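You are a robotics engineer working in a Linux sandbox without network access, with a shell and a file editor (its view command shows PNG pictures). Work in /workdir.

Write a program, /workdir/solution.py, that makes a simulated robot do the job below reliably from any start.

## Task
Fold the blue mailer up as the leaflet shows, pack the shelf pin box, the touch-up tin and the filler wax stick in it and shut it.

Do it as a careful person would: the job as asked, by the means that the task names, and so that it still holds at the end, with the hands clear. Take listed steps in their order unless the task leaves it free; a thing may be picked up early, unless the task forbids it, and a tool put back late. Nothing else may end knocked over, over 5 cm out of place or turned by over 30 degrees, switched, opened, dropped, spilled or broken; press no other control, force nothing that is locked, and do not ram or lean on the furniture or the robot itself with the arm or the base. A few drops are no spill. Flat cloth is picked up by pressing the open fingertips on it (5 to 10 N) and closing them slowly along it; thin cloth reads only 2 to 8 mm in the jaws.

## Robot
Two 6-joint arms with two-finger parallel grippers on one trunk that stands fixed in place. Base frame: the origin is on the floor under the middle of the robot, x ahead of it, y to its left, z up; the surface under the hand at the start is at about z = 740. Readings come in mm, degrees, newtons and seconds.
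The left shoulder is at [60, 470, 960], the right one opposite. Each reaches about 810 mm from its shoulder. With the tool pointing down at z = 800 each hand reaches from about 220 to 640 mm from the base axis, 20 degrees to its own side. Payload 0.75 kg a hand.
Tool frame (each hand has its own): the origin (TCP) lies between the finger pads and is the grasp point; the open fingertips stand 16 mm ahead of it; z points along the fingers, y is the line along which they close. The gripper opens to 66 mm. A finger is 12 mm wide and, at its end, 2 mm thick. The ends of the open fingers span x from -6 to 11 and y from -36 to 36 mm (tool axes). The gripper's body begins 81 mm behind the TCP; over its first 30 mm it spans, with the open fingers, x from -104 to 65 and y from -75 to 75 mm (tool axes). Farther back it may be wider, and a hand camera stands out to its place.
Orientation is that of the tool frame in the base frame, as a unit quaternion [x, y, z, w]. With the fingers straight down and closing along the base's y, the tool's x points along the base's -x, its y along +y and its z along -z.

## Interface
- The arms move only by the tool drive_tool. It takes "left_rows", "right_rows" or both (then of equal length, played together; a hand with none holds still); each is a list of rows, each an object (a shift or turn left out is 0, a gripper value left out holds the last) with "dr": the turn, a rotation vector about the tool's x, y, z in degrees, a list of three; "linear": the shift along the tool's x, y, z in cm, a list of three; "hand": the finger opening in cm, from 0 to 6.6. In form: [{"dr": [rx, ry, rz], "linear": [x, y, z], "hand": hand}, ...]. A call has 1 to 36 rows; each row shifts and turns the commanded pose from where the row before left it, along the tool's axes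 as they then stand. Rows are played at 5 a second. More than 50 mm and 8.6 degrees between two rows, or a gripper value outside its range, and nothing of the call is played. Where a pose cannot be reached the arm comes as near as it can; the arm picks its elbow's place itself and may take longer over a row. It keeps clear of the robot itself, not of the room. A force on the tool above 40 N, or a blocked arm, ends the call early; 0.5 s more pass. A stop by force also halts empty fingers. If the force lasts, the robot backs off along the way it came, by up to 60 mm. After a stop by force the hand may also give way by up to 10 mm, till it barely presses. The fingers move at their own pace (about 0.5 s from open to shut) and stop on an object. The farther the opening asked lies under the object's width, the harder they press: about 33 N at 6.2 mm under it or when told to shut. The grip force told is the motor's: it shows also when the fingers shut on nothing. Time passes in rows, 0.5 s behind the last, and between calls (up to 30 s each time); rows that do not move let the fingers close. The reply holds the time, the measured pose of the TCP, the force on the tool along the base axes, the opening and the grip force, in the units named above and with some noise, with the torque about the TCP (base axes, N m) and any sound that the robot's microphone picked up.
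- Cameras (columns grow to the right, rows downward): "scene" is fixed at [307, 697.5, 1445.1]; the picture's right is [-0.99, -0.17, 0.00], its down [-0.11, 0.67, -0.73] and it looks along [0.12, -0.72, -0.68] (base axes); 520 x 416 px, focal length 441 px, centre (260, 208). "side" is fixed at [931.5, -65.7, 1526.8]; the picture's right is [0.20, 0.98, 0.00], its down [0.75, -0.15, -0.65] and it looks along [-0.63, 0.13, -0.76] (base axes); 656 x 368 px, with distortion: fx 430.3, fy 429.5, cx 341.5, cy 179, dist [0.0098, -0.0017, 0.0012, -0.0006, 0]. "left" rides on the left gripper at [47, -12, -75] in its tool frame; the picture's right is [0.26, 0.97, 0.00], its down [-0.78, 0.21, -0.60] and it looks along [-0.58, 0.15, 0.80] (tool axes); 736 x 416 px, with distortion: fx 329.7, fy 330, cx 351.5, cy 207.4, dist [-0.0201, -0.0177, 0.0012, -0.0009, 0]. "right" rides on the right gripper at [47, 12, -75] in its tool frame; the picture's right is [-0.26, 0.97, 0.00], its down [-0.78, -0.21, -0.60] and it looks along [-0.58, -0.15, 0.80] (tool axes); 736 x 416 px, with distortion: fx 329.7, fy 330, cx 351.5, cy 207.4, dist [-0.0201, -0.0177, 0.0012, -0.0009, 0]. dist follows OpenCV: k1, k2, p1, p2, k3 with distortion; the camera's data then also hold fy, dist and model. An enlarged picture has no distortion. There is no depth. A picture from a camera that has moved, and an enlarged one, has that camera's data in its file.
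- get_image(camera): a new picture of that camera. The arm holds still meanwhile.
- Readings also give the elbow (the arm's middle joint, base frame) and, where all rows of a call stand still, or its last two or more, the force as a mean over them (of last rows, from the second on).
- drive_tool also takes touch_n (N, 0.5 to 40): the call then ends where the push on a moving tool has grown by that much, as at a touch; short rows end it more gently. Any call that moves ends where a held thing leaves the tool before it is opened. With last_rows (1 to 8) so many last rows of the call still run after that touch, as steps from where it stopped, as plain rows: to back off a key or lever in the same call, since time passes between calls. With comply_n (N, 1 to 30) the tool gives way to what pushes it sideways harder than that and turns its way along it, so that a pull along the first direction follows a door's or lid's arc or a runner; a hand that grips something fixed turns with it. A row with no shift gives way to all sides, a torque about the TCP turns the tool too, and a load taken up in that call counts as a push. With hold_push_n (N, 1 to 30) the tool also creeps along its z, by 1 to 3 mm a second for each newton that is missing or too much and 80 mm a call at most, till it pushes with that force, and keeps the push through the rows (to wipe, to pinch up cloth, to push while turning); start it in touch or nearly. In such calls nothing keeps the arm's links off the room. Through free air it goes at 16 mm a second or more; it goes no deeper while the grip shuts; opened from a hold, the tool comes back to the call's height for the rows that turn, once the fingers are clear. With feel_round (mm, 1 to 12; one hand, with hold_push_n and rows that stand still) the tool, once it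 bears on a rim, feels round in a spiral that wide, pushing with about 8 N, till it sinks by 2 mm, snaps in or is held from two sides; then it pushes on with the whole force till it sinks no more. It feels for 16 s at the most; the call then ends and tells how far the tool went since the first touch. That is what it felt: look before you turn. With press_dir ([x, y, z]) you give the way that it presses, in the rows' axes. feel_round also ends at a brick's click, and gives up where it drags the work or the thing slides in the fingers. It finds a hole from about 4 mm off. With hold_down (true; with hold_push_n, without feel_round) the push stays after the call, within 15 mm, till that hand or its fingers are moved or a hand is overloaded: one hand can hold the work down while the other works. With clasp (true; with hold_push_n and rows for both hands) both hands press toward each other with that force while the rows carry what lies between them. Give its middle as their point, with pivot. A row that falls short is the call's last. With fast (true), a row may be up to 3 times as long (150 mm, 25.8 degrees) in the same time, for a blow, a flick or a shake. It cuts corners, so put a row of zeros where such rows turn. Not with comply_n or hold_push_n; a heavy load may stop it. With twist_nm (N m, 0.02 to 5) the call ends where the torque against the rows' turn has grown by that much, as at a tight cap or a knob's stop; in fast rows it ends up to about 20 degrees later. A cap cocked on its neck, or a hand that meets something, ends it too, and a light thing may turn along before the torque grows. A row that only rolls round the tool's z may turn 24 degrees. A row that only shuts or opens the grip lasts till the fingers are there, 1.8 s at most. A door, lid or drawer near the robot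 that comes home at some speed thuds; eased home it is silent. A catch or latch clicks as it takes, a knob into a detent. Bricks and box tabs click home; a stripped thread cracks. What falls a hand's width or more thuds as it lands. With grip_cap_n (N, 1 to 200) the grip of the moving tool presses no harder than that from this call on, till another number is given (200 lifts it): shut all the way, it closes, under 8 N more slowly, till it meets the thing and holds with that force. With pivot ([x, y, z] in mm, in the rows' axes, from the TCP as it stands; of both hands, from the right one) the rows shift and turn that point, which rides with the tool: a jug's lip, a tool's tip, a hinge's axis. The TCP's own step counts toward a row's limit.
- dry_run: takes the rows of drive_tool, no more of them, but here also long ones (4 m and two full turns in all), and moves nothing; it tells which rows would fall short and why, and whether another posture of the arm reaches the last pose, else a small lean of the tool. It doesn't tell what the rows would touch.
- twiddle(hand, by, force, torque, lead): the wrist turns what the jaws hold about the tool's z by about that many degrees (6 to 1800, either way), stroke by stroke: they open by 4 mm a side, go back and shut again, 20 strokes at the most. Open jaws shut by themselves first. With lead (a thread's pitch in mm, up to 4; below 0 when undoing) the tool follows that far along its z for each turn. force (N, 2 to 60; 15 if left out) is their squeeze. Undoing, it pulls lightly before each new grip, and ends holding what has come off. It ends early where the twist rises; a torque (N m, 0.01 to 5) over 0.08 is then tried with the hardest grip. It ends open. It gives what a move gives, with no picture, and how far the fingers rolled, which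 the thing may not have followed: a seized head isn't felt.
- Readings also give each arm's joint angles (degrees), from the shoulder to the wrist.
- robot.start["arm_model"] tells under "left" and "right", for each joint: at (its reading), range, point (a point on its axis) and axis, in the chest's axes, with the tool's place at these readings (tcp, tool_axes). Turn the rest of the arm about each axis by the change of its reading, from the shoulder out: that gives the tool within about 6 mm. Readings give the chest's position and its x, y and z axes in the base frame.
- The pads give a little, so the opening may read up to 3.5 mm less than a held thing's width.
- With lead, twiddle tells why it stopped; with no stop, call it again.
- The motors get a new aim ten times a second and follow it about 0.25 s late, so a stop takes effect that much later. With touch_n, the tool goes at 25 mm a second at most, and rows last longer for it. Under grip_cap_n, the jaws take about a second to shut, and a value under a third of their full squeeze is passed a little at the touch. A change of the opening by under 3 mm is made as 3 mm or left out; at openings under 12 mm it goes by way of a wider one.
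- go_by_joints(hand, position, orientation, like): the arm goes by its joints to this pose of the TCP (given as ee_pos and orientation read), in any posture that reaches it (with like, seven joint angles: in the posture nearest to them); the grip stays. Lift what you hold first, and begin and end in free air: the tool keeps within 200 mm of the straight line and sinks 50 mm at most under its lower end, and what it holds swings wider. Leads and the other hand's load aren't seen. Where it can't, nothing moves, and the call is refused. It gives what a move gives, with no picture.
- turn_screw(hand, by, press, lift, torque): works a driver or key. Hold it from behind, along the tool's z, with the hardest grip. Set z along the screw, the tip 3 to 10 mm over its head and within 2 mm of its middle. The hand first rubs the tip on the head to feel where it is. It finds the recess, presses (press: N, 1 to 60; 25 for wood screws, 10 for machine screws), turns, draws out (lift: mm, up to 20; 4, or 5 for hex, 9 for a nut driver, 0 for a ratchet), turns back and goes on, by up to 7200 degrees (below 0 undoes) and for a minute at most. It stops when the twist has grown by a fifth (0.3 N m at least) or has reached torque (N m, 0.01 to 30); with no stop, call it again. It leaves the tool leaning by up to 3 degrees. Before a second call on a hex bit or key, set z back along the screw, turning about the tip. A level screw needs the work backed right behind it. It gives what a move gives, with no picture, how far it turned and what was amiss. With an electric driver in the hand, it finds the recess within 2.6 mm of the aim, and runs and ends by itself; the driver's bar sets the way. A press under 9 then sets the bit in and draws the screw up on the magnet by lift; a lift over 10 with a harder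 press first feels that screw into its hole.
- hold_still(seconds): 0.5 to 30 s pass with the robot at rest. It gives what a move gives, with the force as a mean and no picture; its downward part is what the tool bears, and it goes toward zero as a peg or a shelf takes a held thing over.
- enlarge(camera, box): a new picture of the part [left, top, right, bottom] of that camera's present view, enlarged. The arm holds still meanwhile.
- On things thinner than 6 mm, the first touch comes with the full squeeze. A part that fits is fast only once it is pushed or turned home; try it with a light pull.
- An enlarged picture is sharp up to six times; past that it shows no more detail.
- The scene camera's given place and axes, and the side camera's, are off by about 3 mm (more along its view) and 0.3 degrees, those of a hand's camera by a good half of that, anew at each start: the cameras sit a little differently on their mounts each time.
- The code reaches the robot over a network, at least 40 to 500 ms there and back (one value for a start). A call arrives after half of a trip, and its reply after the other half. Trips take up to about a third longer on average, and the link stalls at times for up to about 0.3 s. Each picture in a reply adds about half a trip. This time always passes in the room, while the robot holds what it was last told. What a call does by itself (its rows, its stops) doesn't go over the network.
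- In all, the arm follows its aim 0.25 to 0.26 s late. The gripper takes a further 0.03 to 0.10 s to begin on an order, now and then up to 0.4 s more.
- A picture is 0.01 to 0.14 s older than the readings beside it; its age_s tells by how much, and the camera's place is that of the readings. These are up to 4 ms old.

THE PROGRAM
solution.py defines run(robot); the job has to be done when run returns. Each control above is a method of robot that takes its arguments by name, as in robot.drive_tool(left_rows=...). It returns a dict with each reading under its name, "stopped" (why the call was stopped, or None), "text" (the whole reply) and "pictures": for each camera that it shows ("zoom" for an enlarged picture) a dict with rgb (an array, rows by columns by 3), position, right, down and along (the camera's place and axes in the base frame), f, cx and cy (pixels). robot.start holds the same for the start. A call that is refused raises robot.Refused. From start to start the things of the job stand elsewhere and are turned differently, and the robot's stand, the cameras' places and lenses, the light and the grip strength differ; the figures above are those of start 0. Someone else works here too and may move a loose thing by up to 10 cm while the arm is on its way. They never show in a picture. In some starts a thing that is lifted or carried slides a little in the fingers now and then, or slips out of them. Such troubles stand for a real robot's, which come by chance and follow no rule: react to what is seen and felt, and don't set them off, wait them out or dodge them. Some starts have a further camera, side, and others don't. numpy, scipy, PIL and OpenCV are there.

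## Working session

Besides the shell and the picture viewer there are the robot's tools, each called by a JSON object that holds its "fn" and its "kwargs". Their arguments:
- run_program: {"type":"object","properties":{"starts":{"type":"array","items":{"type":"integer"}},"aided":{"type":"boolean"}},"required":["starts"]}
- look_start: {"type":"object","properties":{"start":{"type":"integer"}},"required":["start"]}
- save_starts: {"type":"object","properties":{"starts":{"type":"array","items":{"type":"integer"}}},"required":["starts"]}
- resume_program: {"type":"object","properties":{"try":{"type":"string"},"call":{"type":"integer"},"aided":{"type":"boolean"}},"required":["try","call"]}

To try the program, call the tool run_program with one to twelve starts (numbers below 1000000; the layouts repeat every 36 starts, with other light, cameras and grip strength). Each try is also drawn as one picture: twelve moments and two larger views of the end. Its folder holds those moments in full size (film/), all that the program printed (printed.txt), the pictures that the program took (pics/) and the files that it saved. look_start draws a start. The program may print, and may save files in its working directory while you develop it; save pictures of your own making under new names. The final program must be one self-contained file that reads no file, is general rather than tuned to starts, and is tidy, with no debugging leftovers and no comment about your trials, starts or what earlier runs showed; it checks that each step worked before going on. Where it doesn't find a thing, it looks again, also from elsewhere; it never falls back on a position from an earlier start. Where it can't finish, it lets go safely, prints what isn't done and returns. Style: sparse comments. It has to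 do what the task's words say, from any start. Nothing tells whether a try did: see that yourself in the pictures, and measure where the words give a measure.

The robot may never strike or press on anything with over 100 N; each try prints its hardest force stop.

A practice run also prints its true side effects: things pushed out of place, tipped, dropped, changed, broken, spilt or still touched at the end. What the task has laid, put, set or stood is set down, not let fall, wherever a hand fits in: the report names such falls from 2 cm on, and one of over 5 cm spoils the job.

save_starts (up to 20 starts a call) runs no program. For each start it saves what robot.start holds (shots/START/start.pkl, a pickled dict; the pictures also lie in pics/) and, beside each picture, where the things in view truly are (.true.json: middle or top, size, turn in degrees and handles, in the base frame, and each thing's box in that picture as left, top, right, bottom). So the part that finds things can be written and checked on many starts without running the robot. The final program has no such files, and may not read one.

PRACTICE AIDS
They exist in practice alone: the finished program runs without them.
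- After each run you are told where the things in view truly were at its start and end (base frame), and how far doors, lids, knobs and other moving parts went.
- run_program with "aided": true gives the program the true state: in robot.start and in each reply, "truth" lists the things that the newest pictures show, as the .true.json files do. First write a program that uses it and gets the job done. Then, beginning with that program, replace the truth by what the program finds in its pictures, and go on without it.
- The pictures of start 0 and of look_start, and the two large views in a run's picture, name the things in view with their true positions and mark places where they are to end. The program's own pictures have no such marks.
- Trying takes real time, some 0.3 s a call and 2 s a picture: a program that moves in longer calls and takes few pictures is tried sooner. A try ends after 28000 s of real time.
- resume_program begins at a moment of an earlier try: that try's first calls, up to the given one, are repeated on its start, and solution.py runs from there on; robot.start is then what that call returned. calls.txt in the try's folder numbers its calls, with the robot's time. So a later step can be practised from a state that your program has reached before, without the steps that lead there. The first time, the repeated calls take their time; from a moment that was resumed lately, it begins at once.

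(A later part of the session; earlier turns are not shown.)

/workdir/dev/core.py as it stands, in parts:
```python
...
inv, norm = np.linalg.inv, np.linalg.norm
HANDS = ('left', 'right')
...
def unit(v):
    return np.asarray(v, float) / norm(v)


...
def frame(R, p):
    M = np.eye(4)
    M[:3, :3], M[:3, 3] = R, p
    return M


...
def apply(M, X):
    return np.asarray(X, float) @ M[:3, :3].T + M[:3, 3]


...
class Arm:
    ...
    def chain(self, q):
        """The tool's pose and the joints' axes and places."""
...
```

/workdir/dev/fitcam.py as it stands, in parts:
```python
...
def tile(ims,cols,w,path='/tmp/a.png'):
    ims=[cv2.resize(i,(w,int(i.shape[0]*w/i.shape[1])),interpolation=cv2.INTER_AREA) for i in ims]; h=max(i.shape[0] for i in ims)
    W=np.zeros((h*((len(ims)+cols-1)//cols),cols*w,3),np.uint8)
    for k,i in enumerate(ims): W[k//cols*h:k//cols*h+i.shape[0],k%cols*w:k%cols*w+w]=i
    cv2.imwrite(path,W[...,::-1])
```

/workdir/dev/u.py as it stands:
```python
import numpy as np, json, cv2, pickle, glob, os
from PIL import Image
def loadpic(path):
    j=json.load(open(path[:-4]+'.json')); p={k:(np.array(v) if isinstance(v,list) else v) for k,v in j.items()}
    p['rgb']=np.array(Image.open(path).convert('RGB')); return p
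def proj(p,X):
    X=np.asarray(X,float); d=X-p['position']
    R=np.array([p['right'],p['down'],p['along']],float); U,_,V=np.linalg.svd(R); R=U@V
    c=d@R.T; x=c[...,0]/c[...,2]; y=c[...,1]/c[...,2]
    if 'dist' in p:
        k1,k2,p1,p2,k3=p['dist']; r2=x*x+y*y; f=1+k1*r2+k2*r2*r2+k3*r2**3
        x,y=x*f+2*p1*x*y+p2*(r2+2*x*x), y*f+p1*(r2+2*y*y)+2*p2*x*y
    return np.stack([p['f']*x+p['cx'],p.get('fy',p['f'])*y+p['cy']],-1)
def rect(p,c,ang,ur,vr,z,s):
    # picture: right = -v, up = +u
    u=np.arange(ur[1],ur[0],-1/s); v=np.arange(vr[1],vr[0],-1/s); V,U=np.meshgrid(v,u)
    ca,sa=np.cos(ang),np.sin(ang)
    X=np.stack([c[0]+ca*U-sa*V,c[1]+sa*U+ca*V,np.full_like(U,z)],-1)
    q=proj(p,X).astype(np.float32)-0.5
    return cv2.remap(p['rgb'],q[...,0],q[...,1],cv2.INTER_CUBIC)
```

View /tmp/a.png

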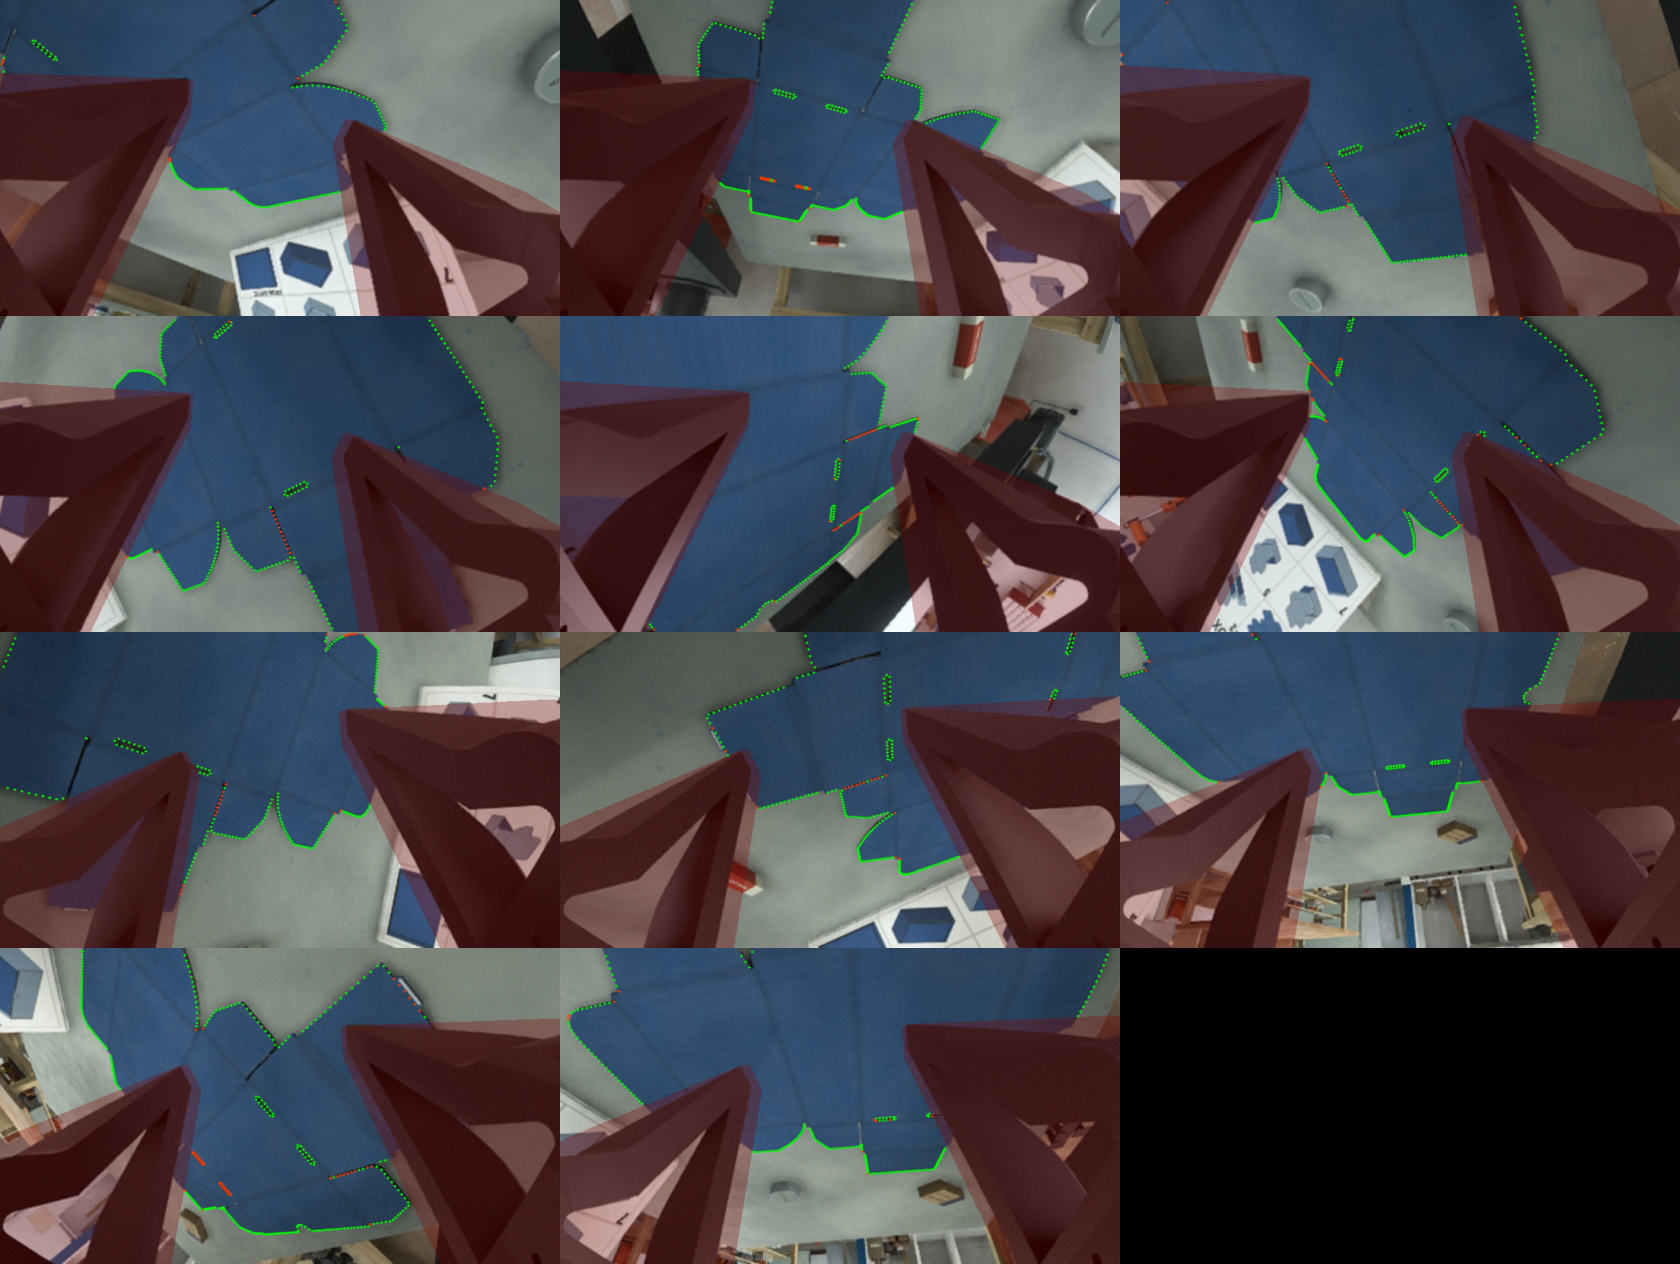

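```bash
cd /workdir; cat > dev/cal2.py <<'E'
import sys,pickle; sys.path.insert(0,'/workdir/dev')
from fitcam import *
np.set_printoptions(precision=2,suppress=True,linewidth=220)
def grav(arm,q):
    M,ax,pt=arm.chain(q)
    ms=[(0.8,0.3*pt[1]+0.7*pt[2]),(0.3,0.5*pt[2]+0.5*pt[3]),(0.4,0.5*pt[3]+.5*pt[4]),(0.12,0.5*pt[4]+0.5*pt[5]),(0.25,apply(M,[0,0,-90])),(0.42,apply(M,[-34,0,-105])),(0.17,apply(M,[0,0,-45]))]
    first=[1,2,3,4,5,5,5]; t=np.zeros(6)
    for (m,c),f in zip(ms,first):
        for j in range(f+1): t[j]+=ax[j]@np.cross((c-pt[j])/1000,[0,0,-9.81*m])
    return t
def cols(arm,o,kinds):
    M,ax,pt=arm.chain(o['q']); c=o['C0'][:3,3]; Jq=np.hstack([np.cross(ax,c-pt),ax]).T*np.radians(1); t=grav(arm,o['q']); R=o['tool'][:3,:3]
    D=dict(off=(Jq,3),cam=(np.block([[R,0*R],[0*R,R*np.radians(.15)]]),1.5),sag=(Jq[:,1:]*t[1:],1),back=(Jq[:,1:]*np.tanh(t[1:]/0.02),1),
      base=(np.block([[np.eye(3),np.cross(np.eye(3),c-pt[0]).T*np.radians(.1)],[np.zeros((3,3)),np.eye(3)*np.radians(.1)]]),1),
      gain=(Jq*np.radians(o['q']-arm.zero),1),dq=(Jq*np.sign(o['q']-o['qc']),.5),
      link=(np.vstack([np.array([unit(pt[2]-pt[1]),unit(pt[4]-pt[2])]).T,np.zeros((3,2))]),2))
    return np.hstack([D[k][0] for k in kinds]),np.concatenate([np.full(D[k][0].shape[1],D[k][1]) for k in kinds]),[D[k][0].shape[1] for k in kinds]
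if __name__=='__main__':
 for kinds in (['off','cam'],['off','cam','base','sag'],['off','cam','base','back'],['off','cam','base','sag','back'],['off','cam','base','sag','back','gain'],['off','cam','base','sag','back','dq'],['off','cam','base','sag','back','link']):
  print(kinds); S=[]
  for st in (6,2,24):
    D=pickle.load(open(f'/workdir/runs/008_start{st}/cal.pkl','rb')); O=pickle.load(open(f'/tmp/cal{st}.pkl','rb'))
    for h in HANDS:
        arm=Arm(D['start']['arm_model'][h],np.array(D['start']['chest position'])); o_=[o for o in O if o['hand']==h and o['good']>80 and o['good']>0.7*o['n']]
        B=[cols(arm,o,kinds) for o in o_]; W=[inv(inv(o['H']+np.diag([1e-4]*3+[1]*3))*1.0+np.diag([0.2**2]*3+[0.001**2]*3)) for o in o_]
        def solve(idx): return np.linalg.solve(sum(B[i][0].T@W[i]@B[i][0] for i in idx)+np.diag(1/B[0][1]**2),sum(B[i][0].T@W[i]@o_[i]['x'] for i in idx))
        E=[]
        for i,o in enumerate(o_):
            r=o['x']-B[i][0]@solve([j for j in range(len(o_)) if j!=i]); E.append(np.r_[r[:3]+np.cross(r[3:],apply(o['tool'],[0,0,16])-o['C0'][:3,3]),np.degrees(r[3:])])
        S.append(np.sqrt(np.mean(np.square(E),0)))
        if kinds==['off','cam','base','sag','back']: print('  ',st,h,len(o_),*np.split(solve(range(len(o_))),np.cumsum(B[0][2])[:-1]))
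  print('   LOO rms',np.mean(S,0),'max',np.max(S,0))
E
python3 dev/cal2.py
```

```text
['off', 'cam']
   LOO rms [0.81 0.96 0.65 0.15 0.23 0.12] max [1.55 1.92 1.23 0.22 0.42 0.19]
['off', 'cam', 'base', 'sag']
   LOO rms [0.48 0.41 0.35 0.11 0.15 0.09] max [0.69 0.54 0.48 0.13 0.2  0.12]
['off', 'cam', 'base', 'back']
   LOO rms [0.5  0.41 0.37 0.11 0.15 0.09] max [0.72 0.48 0.54 0.13 0.2  0.12]
['off', 'cam', 'base', 'sag', 'back']
   6 left 21 [ 0.05  0.14  0.17 -0.28  0.99 -0.9 ] [-0.22 -1.05  0.28 -0.39 -1.81  0.18] [ 3.49 -0.54 -0.82  0.53 -0.86 -0.  ] [ 0.01 -0.1  -0.12 -0.05 -0.21] [ 0.02  0.02  0.02 -0.    0.03]
   6 right 22 [ 0.48  0.31 -0.39 -1.61  0.71 -2.24] [-1.15  0.75  0.08 -0.68 -0.33 -0.24] [ 0.41  0.85 -0.18 -0.66  0.26  0.01] [-0.01 -0.03  0.18  0.03 -0.66] [ 0.03 -0.04 -0.03  0.01  0.06]
   2 left 21 [ 0.43  0.02 -0.34 -1.23 -0.32 -0.26] [ 0.05  3.12  2.74 -0.54 -0.06 -0.33] [-2.96 -0.05 -0.88  0.29  3.14 -0.  ] [ 0.   -0.04  0.12 -0.07 -0.28] [ 0.   -0.04 -0.    0.02  0.02]
   2 right 22 [ 1.    0.14 -0.01 -2.91  1.27  0.19] [-0.41 -1.04 -0.99  0.15 -0.24  0.19] [3.88 0.77 0.67 0.42 1.62 0.01] [ 0.01 -0.08 -0.01  0.12 -0.16] [ 0.02 -0.   -0.   -0.01  0.03]
   24 left 21 [ 0.19  0.37  0.04 -0.71  0.5   0.94] [-2.1  -0.1   4.04  0.98  0.97  0.04] [ 2.17 -0.35  0.06  0.98 -1.19 -0.  ] [-0.01 -0.05 -0.05  0.04  0.02] [ 0.04  0.   -0.   -0.01  0.01]
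   24 right 22 [ 0.05 -0.17 -0.01  0.5  -2.86 -0.83] [ 0.74 -0.74 -2.06  0.59 -0.11  0.11] [-9.12 -1.44 -0.3  -1.04  0.46  0.  ] [ 0.03 -0.02  0.15 -0.13 -0.8 ] [-0.02 -0.    0.01  0.07  0.02]
   LOO rms [0.5  0.42 0.35 0.11 0.15 0.09] max [0.68 0.54 0.48 0.12 0.2  0.12]
['off', 'cam', 'base', 'sag', 'back', 'gain']
   LOO rms [0.45 0.39 0.35 0.11 0.15 0.1 ] max [0.65 0.46 0.45 0.13 0.2  0.12]
['off', 'cam', 'base', 'sag', 'back', 'dq']
   LOO rms [0.5  0.42 0.35 0.11 0.15 0.09] max [0.7  0.56 0.49 0.13 0.2  0.13]
['off', 'cam', 'base', 'sag', 'back', 'link']
   LOO rms [0.46 0.4  0.33 0.11 0.14 0.09] max [0.61 0.56 0.44 0.13 0.19 0.12]
```

```bash
cd /workdir
cat > dev/cal3.py <<'E'
import sys,pickle; sys.path.insert(0,'/workdir/dev')
from cal2 import *
for st in (6,2,24):
    D=pickle.load(open(f'/workdir/runs/008_start{st}/cal.pkl','rb'))
    for h in HANDS:
        arm=Arm(D['start']['arm_model'][h],np.array(D['start']['chest position'])); dd=[d for d in D['data'] if d['hand']==h]
        Q=np.array([np.array(d['last'][h+'_joint angles'])[arm.used] for d in dd]); QC=[];TAU=[];G=[]
        for d,q in zip(dd,Q):
            tool=frame(Rotation.from_quat(d['last'][h+'_orientation']).as_matrix(),d['last'][h+'_ee_pos']); M,ax,pt=arm.chain(q)
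            QC.append(arm.solve(frame(d['cmd'][:3,:3],d['cmd'][:3,3]+M[:3,3]-tool[:3,3]),q)[0])
            J=np.hstack([np.cross(ax,M[:3,3]-pt)/1000,ax]); TAU.append(J@np.r_[d['last'][h+'_wrist_force'],d['last'][h+'_ft_torque']]); G.append(grav(arm,q))
        QC,TAU,G=map(np.array,(QC,TAU,G)); dq=(Q-QC)[1:]; mv=np.diff(Q,axis=0); TAU=TAU[1:];G=G[1:]
        print(st,h)
        for j in range(6):
            k=abs(mv[:,j])>1; s=np.sign(mv[k,j]); X=np.c_[-s,G[k,j],-s*abs(G[k,j])] if j in(1,2) else np.c_[-s,G[k,j]]; c=np.linalg.lstsq(X,dq[k,j],rcond=None)[0]
            X2=np.c_[dq[k,j],G[k,j]]; c2=np.linalg.lstsq(X2,TAU[k,j],rcond=None)[0]
            print('  j',j+1,'band,sag,loadfric',c,'res %.2f'%np.std(dq[k,j]-X@c),'| Nm/deg,g',c2,'res %.2f'%np.std(TAU[k,j]-X2@c2),'G',G[:,j].min().round(1),G[:,j].max().round(1))
        if st==6 and h=='left': print(np.c_[mv[:,1],dq[:,1],G[:,1],TAU[:,1],mv[:,2],dq[:,2],G[:,2],TAU[:,2]])
    if st==2: break
E
python3 dev/cal3.py
```

```text
6 left
  j 1 band,sag,loadfric [0.16 0.  ] res 0.07 | Nm/deg,g [0.7 0. ] res 0.52 G 0.0 0.0
  j 2 band,sag,loadfric [0.46 0.17 0.09] res 0.09 | Nm/deg,g [0.06 0.03] res 0.51 G 4.5 9.3
  j 3 band,sag,loadfric [ 0.62  0.09 -0.05] res 0.16 | Nm/deg,g [ 3.7 -0.3] res 0.81 G 2.5 4.0
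  j 4 band,sag,loadfric [0.33 0.1 ] res 0.46 | Nm/deg,g [-0.1   0.14] res 0.16 G -0.5 0.1
  j 5 band,sag,loadfric [ 0.3  -0.09] res 0.16 | Nm/deg,g [-0.1   0.24] res 1.18 G -0.3 0.4
  j 6 band,sag,loadfric [0.24 5.68] res 0.44 | Nm/deg,g [ 0.01 -0.06] res 0.03 G -0.1 0.1
[[ -3.7    2.3    7.24   0.59   2.2    0.08   3.76  -1.74]
 [  1.3    0.14   7.46   0.65 -15.3    0.88   3.86   2.49]
 [ 17.4    0.08   9.11   0.84 -17.9    1.13   4.     2.51]
 [-30.5    2.23   5.8    0.    47.4   -0.55   3.57  -1.97]
 [ 22.4    0.23   8.17  -0.41 -18.1    0.69   3.71   1.53]
 [  7.4    0.43   9.02   1.05 -25.9    0.55   3.96   2.73]
 [-11.4    2.43   7.79   0.19  25.4   -0.09   3.68  -2.29]
 [-12.5    2.03   6.19   0.61  21.7   -0.01   3.32  -1.8 ]
 [  5.6    0.18   7.32   0.31 -21.3    0.81   3.87   2.13]
 [ -9.2    1.75   4.97   0.5   42.5   -0.24   2.48  -1.56]
 [ 10.5    0.27   7.5   -0.34 -37.5    0.65   3.93   1.62]
 [ -5.5    2.07   6.19   0.78  19.9   -0.09   3.18  -1.52]
 [  1.6    0.17   5.94  -0.85   2.2   -0.13   2.76  -0.45]
 [-10.6    1.88   5.26   0.62   2.4   -0.04   3.21  -1.06]
 [ 14.7    0.12   7.02   0.1  -14.3    0.9    3.43   1.93]
 [ 21.3    0.33   8.96  -0.42 -29.8    0.71   3.57   1.01]
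 [-34.     1.94   5.95   0.1   29.    -0.01   3.68  -2.08]
 [ 33.7    0.37   9.3    1.09 -37.1    0.64   3.94   2.59]
 [-21.5    2.27   7.29  -0.4   23.2   -0.02   3.74  -2.31]
 [-21.6    1.6    4.49   0.08  44.1   -0.34   3.28  -1.71]
 [ 20.6    0.14   6.65   0.03 -22.4    0.85   3.2    1.49]]
6 right
  j 1 band,sag,loadfric [0.14 0.  ] res 0.07 | Nm/deg,g [0.42 0.  ] res 0.38 G 0.0 0.0
  j 2 band,sag,loadfric [0.76 0.17 0.05] res 0.08 | Nm/deg,g [0.13 0.04] res 0.66 G 5.6 10.5
  j 3 band,sag,loadfric [ 0.85  0.08 -0.1 ] res 0.18 | Nm/deg,g [ 3.78 -0.27] res 0.75 G 3.2 4.3
  j 4 band,sag,loadfric [0.27 0.78] res 0.25 | Nm/deg,g [-0.07  0.28] res 0.11 G -0.3 0.3
  j 5 band,sag,loadfric [0.32 0.57] res 0.19 | Nm/deg,g [-1.16  1.  ] res 1.21 G -0.1 0.6
  j 6 band,sag,loadfric [0.32 1.98] res 0.26 | Nm/deg,g [ 0.02 -0.18] res 0.04 G -0.1 0.1
2 left
  j 1 band,sag,loadfric [0.21 0.  ] res 0.07 | Nm/deg,g [1.42 0.  ] res 0.47 G 0.0 0.0
  j 2 band,sag,loadfric [0.59 0.17 0.08] res 0.11 | Nm/deg,g [-0.05  0.06] res 0.66 G 5.0 9.7
  j 3 band,sag,loadfric [0.38 0.1  0.05] res 0.18 | Nm/deg,g [ 3.92 -0.3 ] res 0.82 G 2.6 4.1
  j 4 band,sag,loadfric [0.26 0.21] res 0.25 | Nm/deg,g [-0.14  0.41] res 0.20 G -0.5 0.1
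  j 5 band,sag,loadfric [0.25 0.21] res 0.18 | Nm/deg,g [-1.87  0.31] res 1.33 G -0.3 0.4
  j 6 band,sag,loadfric [0.28 3.36] res 0.29 | Nm/deg,g [ 0.01 -0.07] res 0.03 G -0.1 0.1
2 right
  j 1 band,sag,loadfric [0.18 0.  ] res 0.05 | Nm/deg,g [1.51 0.  ] res 0.51 G 0.0 0.0
  j 2 band,sag,loadfric [0.59 0.17 0.08] res 0.07 | Nm/deg,g [0.22 0.03] res 0.75 G 5.7 10.5
  j 3 band,sag,loadfric [ 0.62  0.09 -0.04] res 0.13 | Nm/deg,g [ 3.86 -0.31] res 0.60 G 3.2 4.3
  j 4 band,sag,loadfric [0.33 0.56] res 0.30 | Nm/deg,g [-0.04  0.13] res 0.12 G -0.3 0.3
  j 5 band,sag,loadfric [0.36 0.21] res 0.16 | Nm/deg,g [-1.73  1.1 ] res 1.10 G -0.1 0.6
  j 6 band,sag,loadfric [0.25 0.46] res 0.40 | Nm/deg,g [-0.    0.04] res 0.04 G -0.1 0.1
```

```bash
cd /workdir
python3 - <<'E'
import sys; sys.path.insert(0,'/workdir/dev')
from u import *
from fitcam import tile
ims=[]
for st,c,z in ((19,'side',833),(19,'side',740),(3,'side',740),(16,'scene',740),(34,'scene',740),(12,'side',740),(27,'scene',740),(29,'scene',740)):
    p=loadpic(f'/workdir/shots/{st}/pics/000_{c}.png'); r=np.ascontiguousarray(rect(p,(0,0),0,(-100,950),(-600,600),z,0.4))
    for x in range(0,950,100):
        y=int((950-x)*.4); cv2.putText(r,str(x),(0,y+4),0,0.35,(255,255,0))
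        for v in range(-500,600,100): cv2.circle(r,(int((600-v)*.4),y),1,(255,255,0),-1)
    cv2.putText(r,f'{st} z{z}',(400,12),0,0.4,(255,0,0)); ims.append(r)
tile(ims,4,480)
E
```

```text
(no output)
```

View /tmp/a.png

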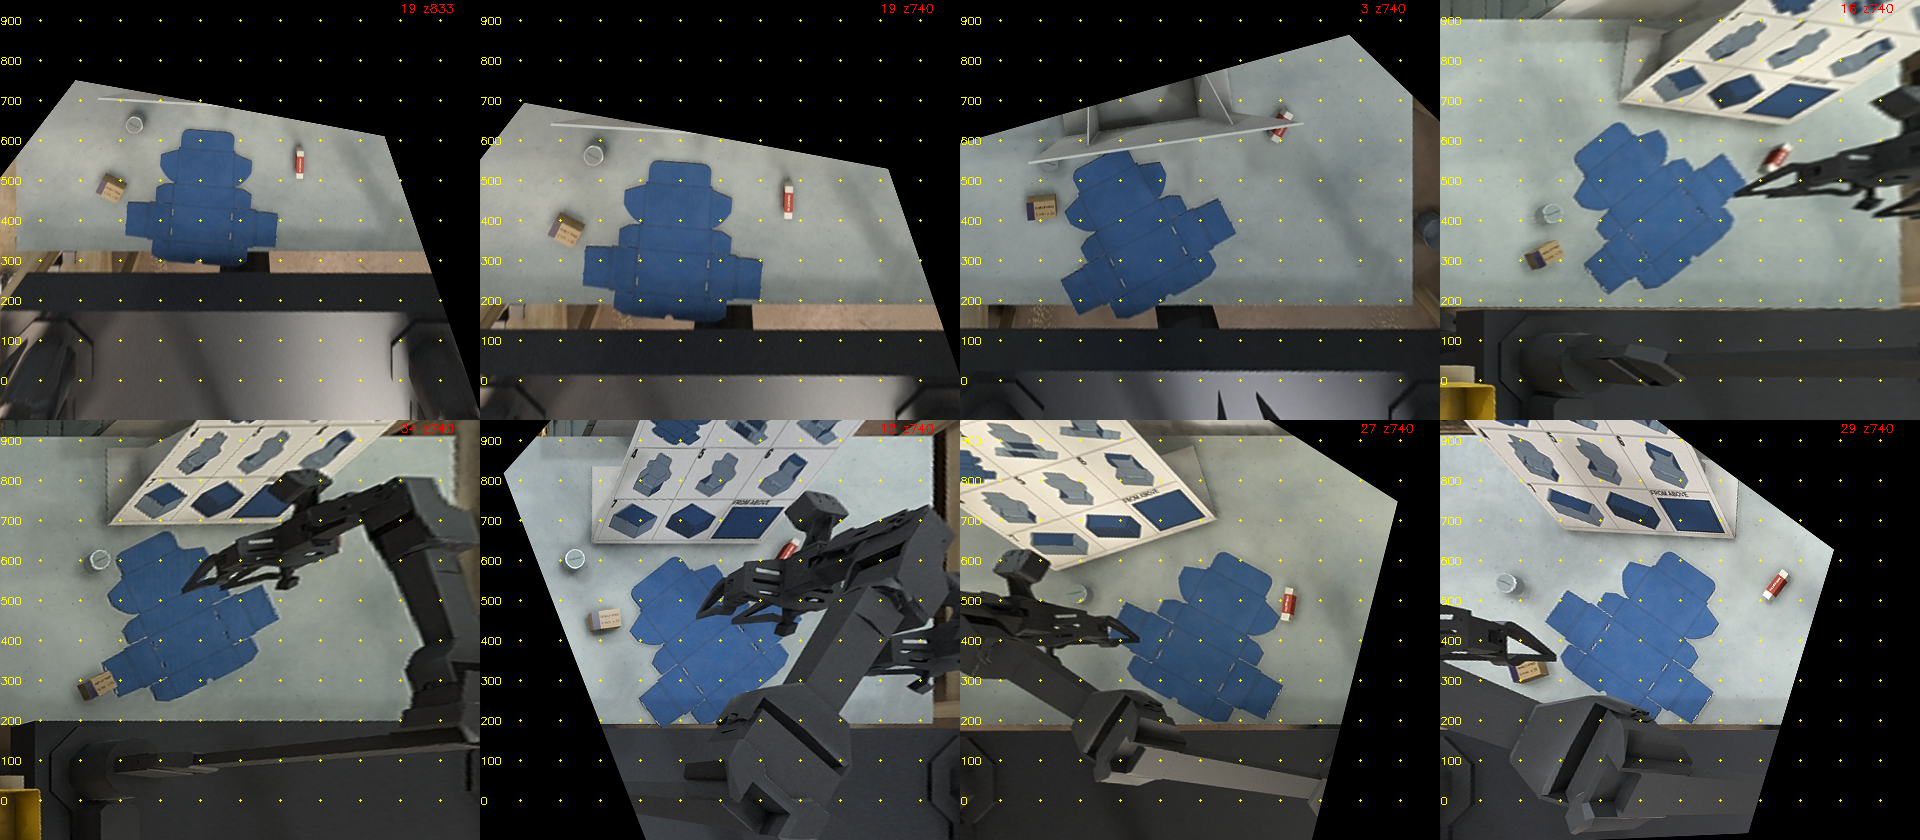

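```bash
cd /workdir
cat > dev/cal4.py <<'E'
import sys,pickle; sys.path.insert(0,'/workdir/dev')
from cal2 import *
R=[]
for run,st in (('006_start0',0),('007_start6',6)):
    S=pickle.load(open(f'/workdir/shots/{st}/start.pkl','rb'))
    for h in HANDS:
        arm=Arm(S['arm_model'][h],np.array(S['chest position']))
        for n,f,kw,r,cmd in pickle.load(open(f'/workdir/runs/{run}/log.pkl','rb')):
            if f!='drive_tool': continue
            q=np.array(r[h+'_joint angles'])[arm.used]; tool=frame(Rotation.from_quat(r[h+'_orientation']).as_matrix(),r[h+'_ee_pos']); q=arm.solve(tool,q)[0]
            qc=arm.solve(cmd[h],q)[0]; M,ax,pt=arm.chain(q); J=np.hstack([np.cross(ax,M[:3,3]-pt)/1000,ax])
            R.append(np.r_[q-qc,J@np.r_[r[h+'_wrist_force'],r[h+'_ft_torque']],grav(arm,q)])
R=np.array(R)
for j in range(6):
    X=np.c_[R[:,j],R[:,12+j]]; c=np.linalg.lstsq(X,R[:,6+j],rcond=None)[0]; print(j+1,c,'res',np.std(R[:,6+j]-X@c).round(2),'dq range',R[:,j].min().round(1),R[:,j].max().round(1),'tau range',R[:,6+j].min().round(1),R[:,6+j].max().round(1))
print(R[-26:-10][:,[0,6,1,7,2,8,3,9,4,10,5,11]])
E
python3 dev/cal4.py
```

```text
1 [2.62 0.  ] res 0.49 dq range -2.3 0.3 tau range -6.4 0.8
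2 [ 2.44 -0.18] res 1.4 dq range -2.5 1.4 tau range -9.4 1.0
3 [ 3.18 -0.04] res 0.51 dq range -0.8 0.6 tau range -2.6 2.4
4 [-0.14  0.43] res 0.42 dq range -1.0 0.5 tau range -1.0 0.6
5 [1.51 0.85] res 0.68 dq range -0.8 1.1 tau range -3.4 2.1
6 [0.1  0.12] res 0.05 dq range -0.9 1.6 tau range -0.2 0.2
[[ 0.06  0.37 -0.69 -0.41  0.3   1.7   0.04 -0.59  0.42  1.16  0.29  0.03]
 [-1.72 -4.76 -0.67 -3.62 -0.04 -0.86 -0.21 -0.61  0.26 -0.3   0.27 -0.04]
 [-1.99 -4.86 -0.64 -3.19 -0.15 -1.31 -0.39 -0.52  0.01 -0.84  0.02 -0.12]
 [-2.02 -4.69 -0.48 -2.   -0.26 -0.97 -0.52 -0.56 -0.07 -1.11 -0.06 -0.13]
 [-2.27 -6.07  0.34 -1.26 -0.38 -1.97 -0.33 -0.36 -0.29 -2.41 -0.35 -0.06]
 [-2.26 -6.44  1.1   0.7  -0.6  -1.57 -0.81 -0.66 -0.55 -3.36 -0.21 -0.05]
 [-2.15 -5.87  1.12  0.89 -0.64 -1.09 -0.77 -0.79 -0.62 -3.24 -0.13 -0.05]
 [-2.11 -6.08  1.01  0.33 -0.79 -1.56 -1.04 -0.72 -0.73 -3.43  0.11 -0.06]
 [-1.91 -6.04  0.77 -0.43 -0.67 -1.76 -0.66 -0.58 -0.84 -3.07 -0.16 -0.09]
 [-2.12 -6.32  0.48 -1.83 -0.61 -1.65 -0.76 -0.61 -0.48 -2.36  0.03  0.02]
 [-1.67 -4.46 -0.18 -3.56 -0.51 -1.72 -0.68 -0.17 -0.12 -0.83  0.64  0.07]
 [ 0.17  0.1  -0.15 -0.21 -0.43 -0.74  0.22  0.34 -0.1  -0.34  0.24  0.01]
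 [ 0.18  0.33 -0.86 -0.2   0.63  1.55 -0.87 -0.12 -0.14  1.13  0.41 -0.03]
 [ 0.04  0.57 -2.49 -8.44 -0.31 -1.96 -0.47  0.51  0.61  1.07  1.18  0.13]
 [ 0.03  0.09 -2.41 -8.95 -0.48 -2.6  -0.59  0.57  0.69  0.73  1.31  0.17]
 [ 0.02 -0.07 -2.43 -7.95 -0.47 -1.7  -0.83  0.45  0.58  0.96  1.48  0.15]]
```

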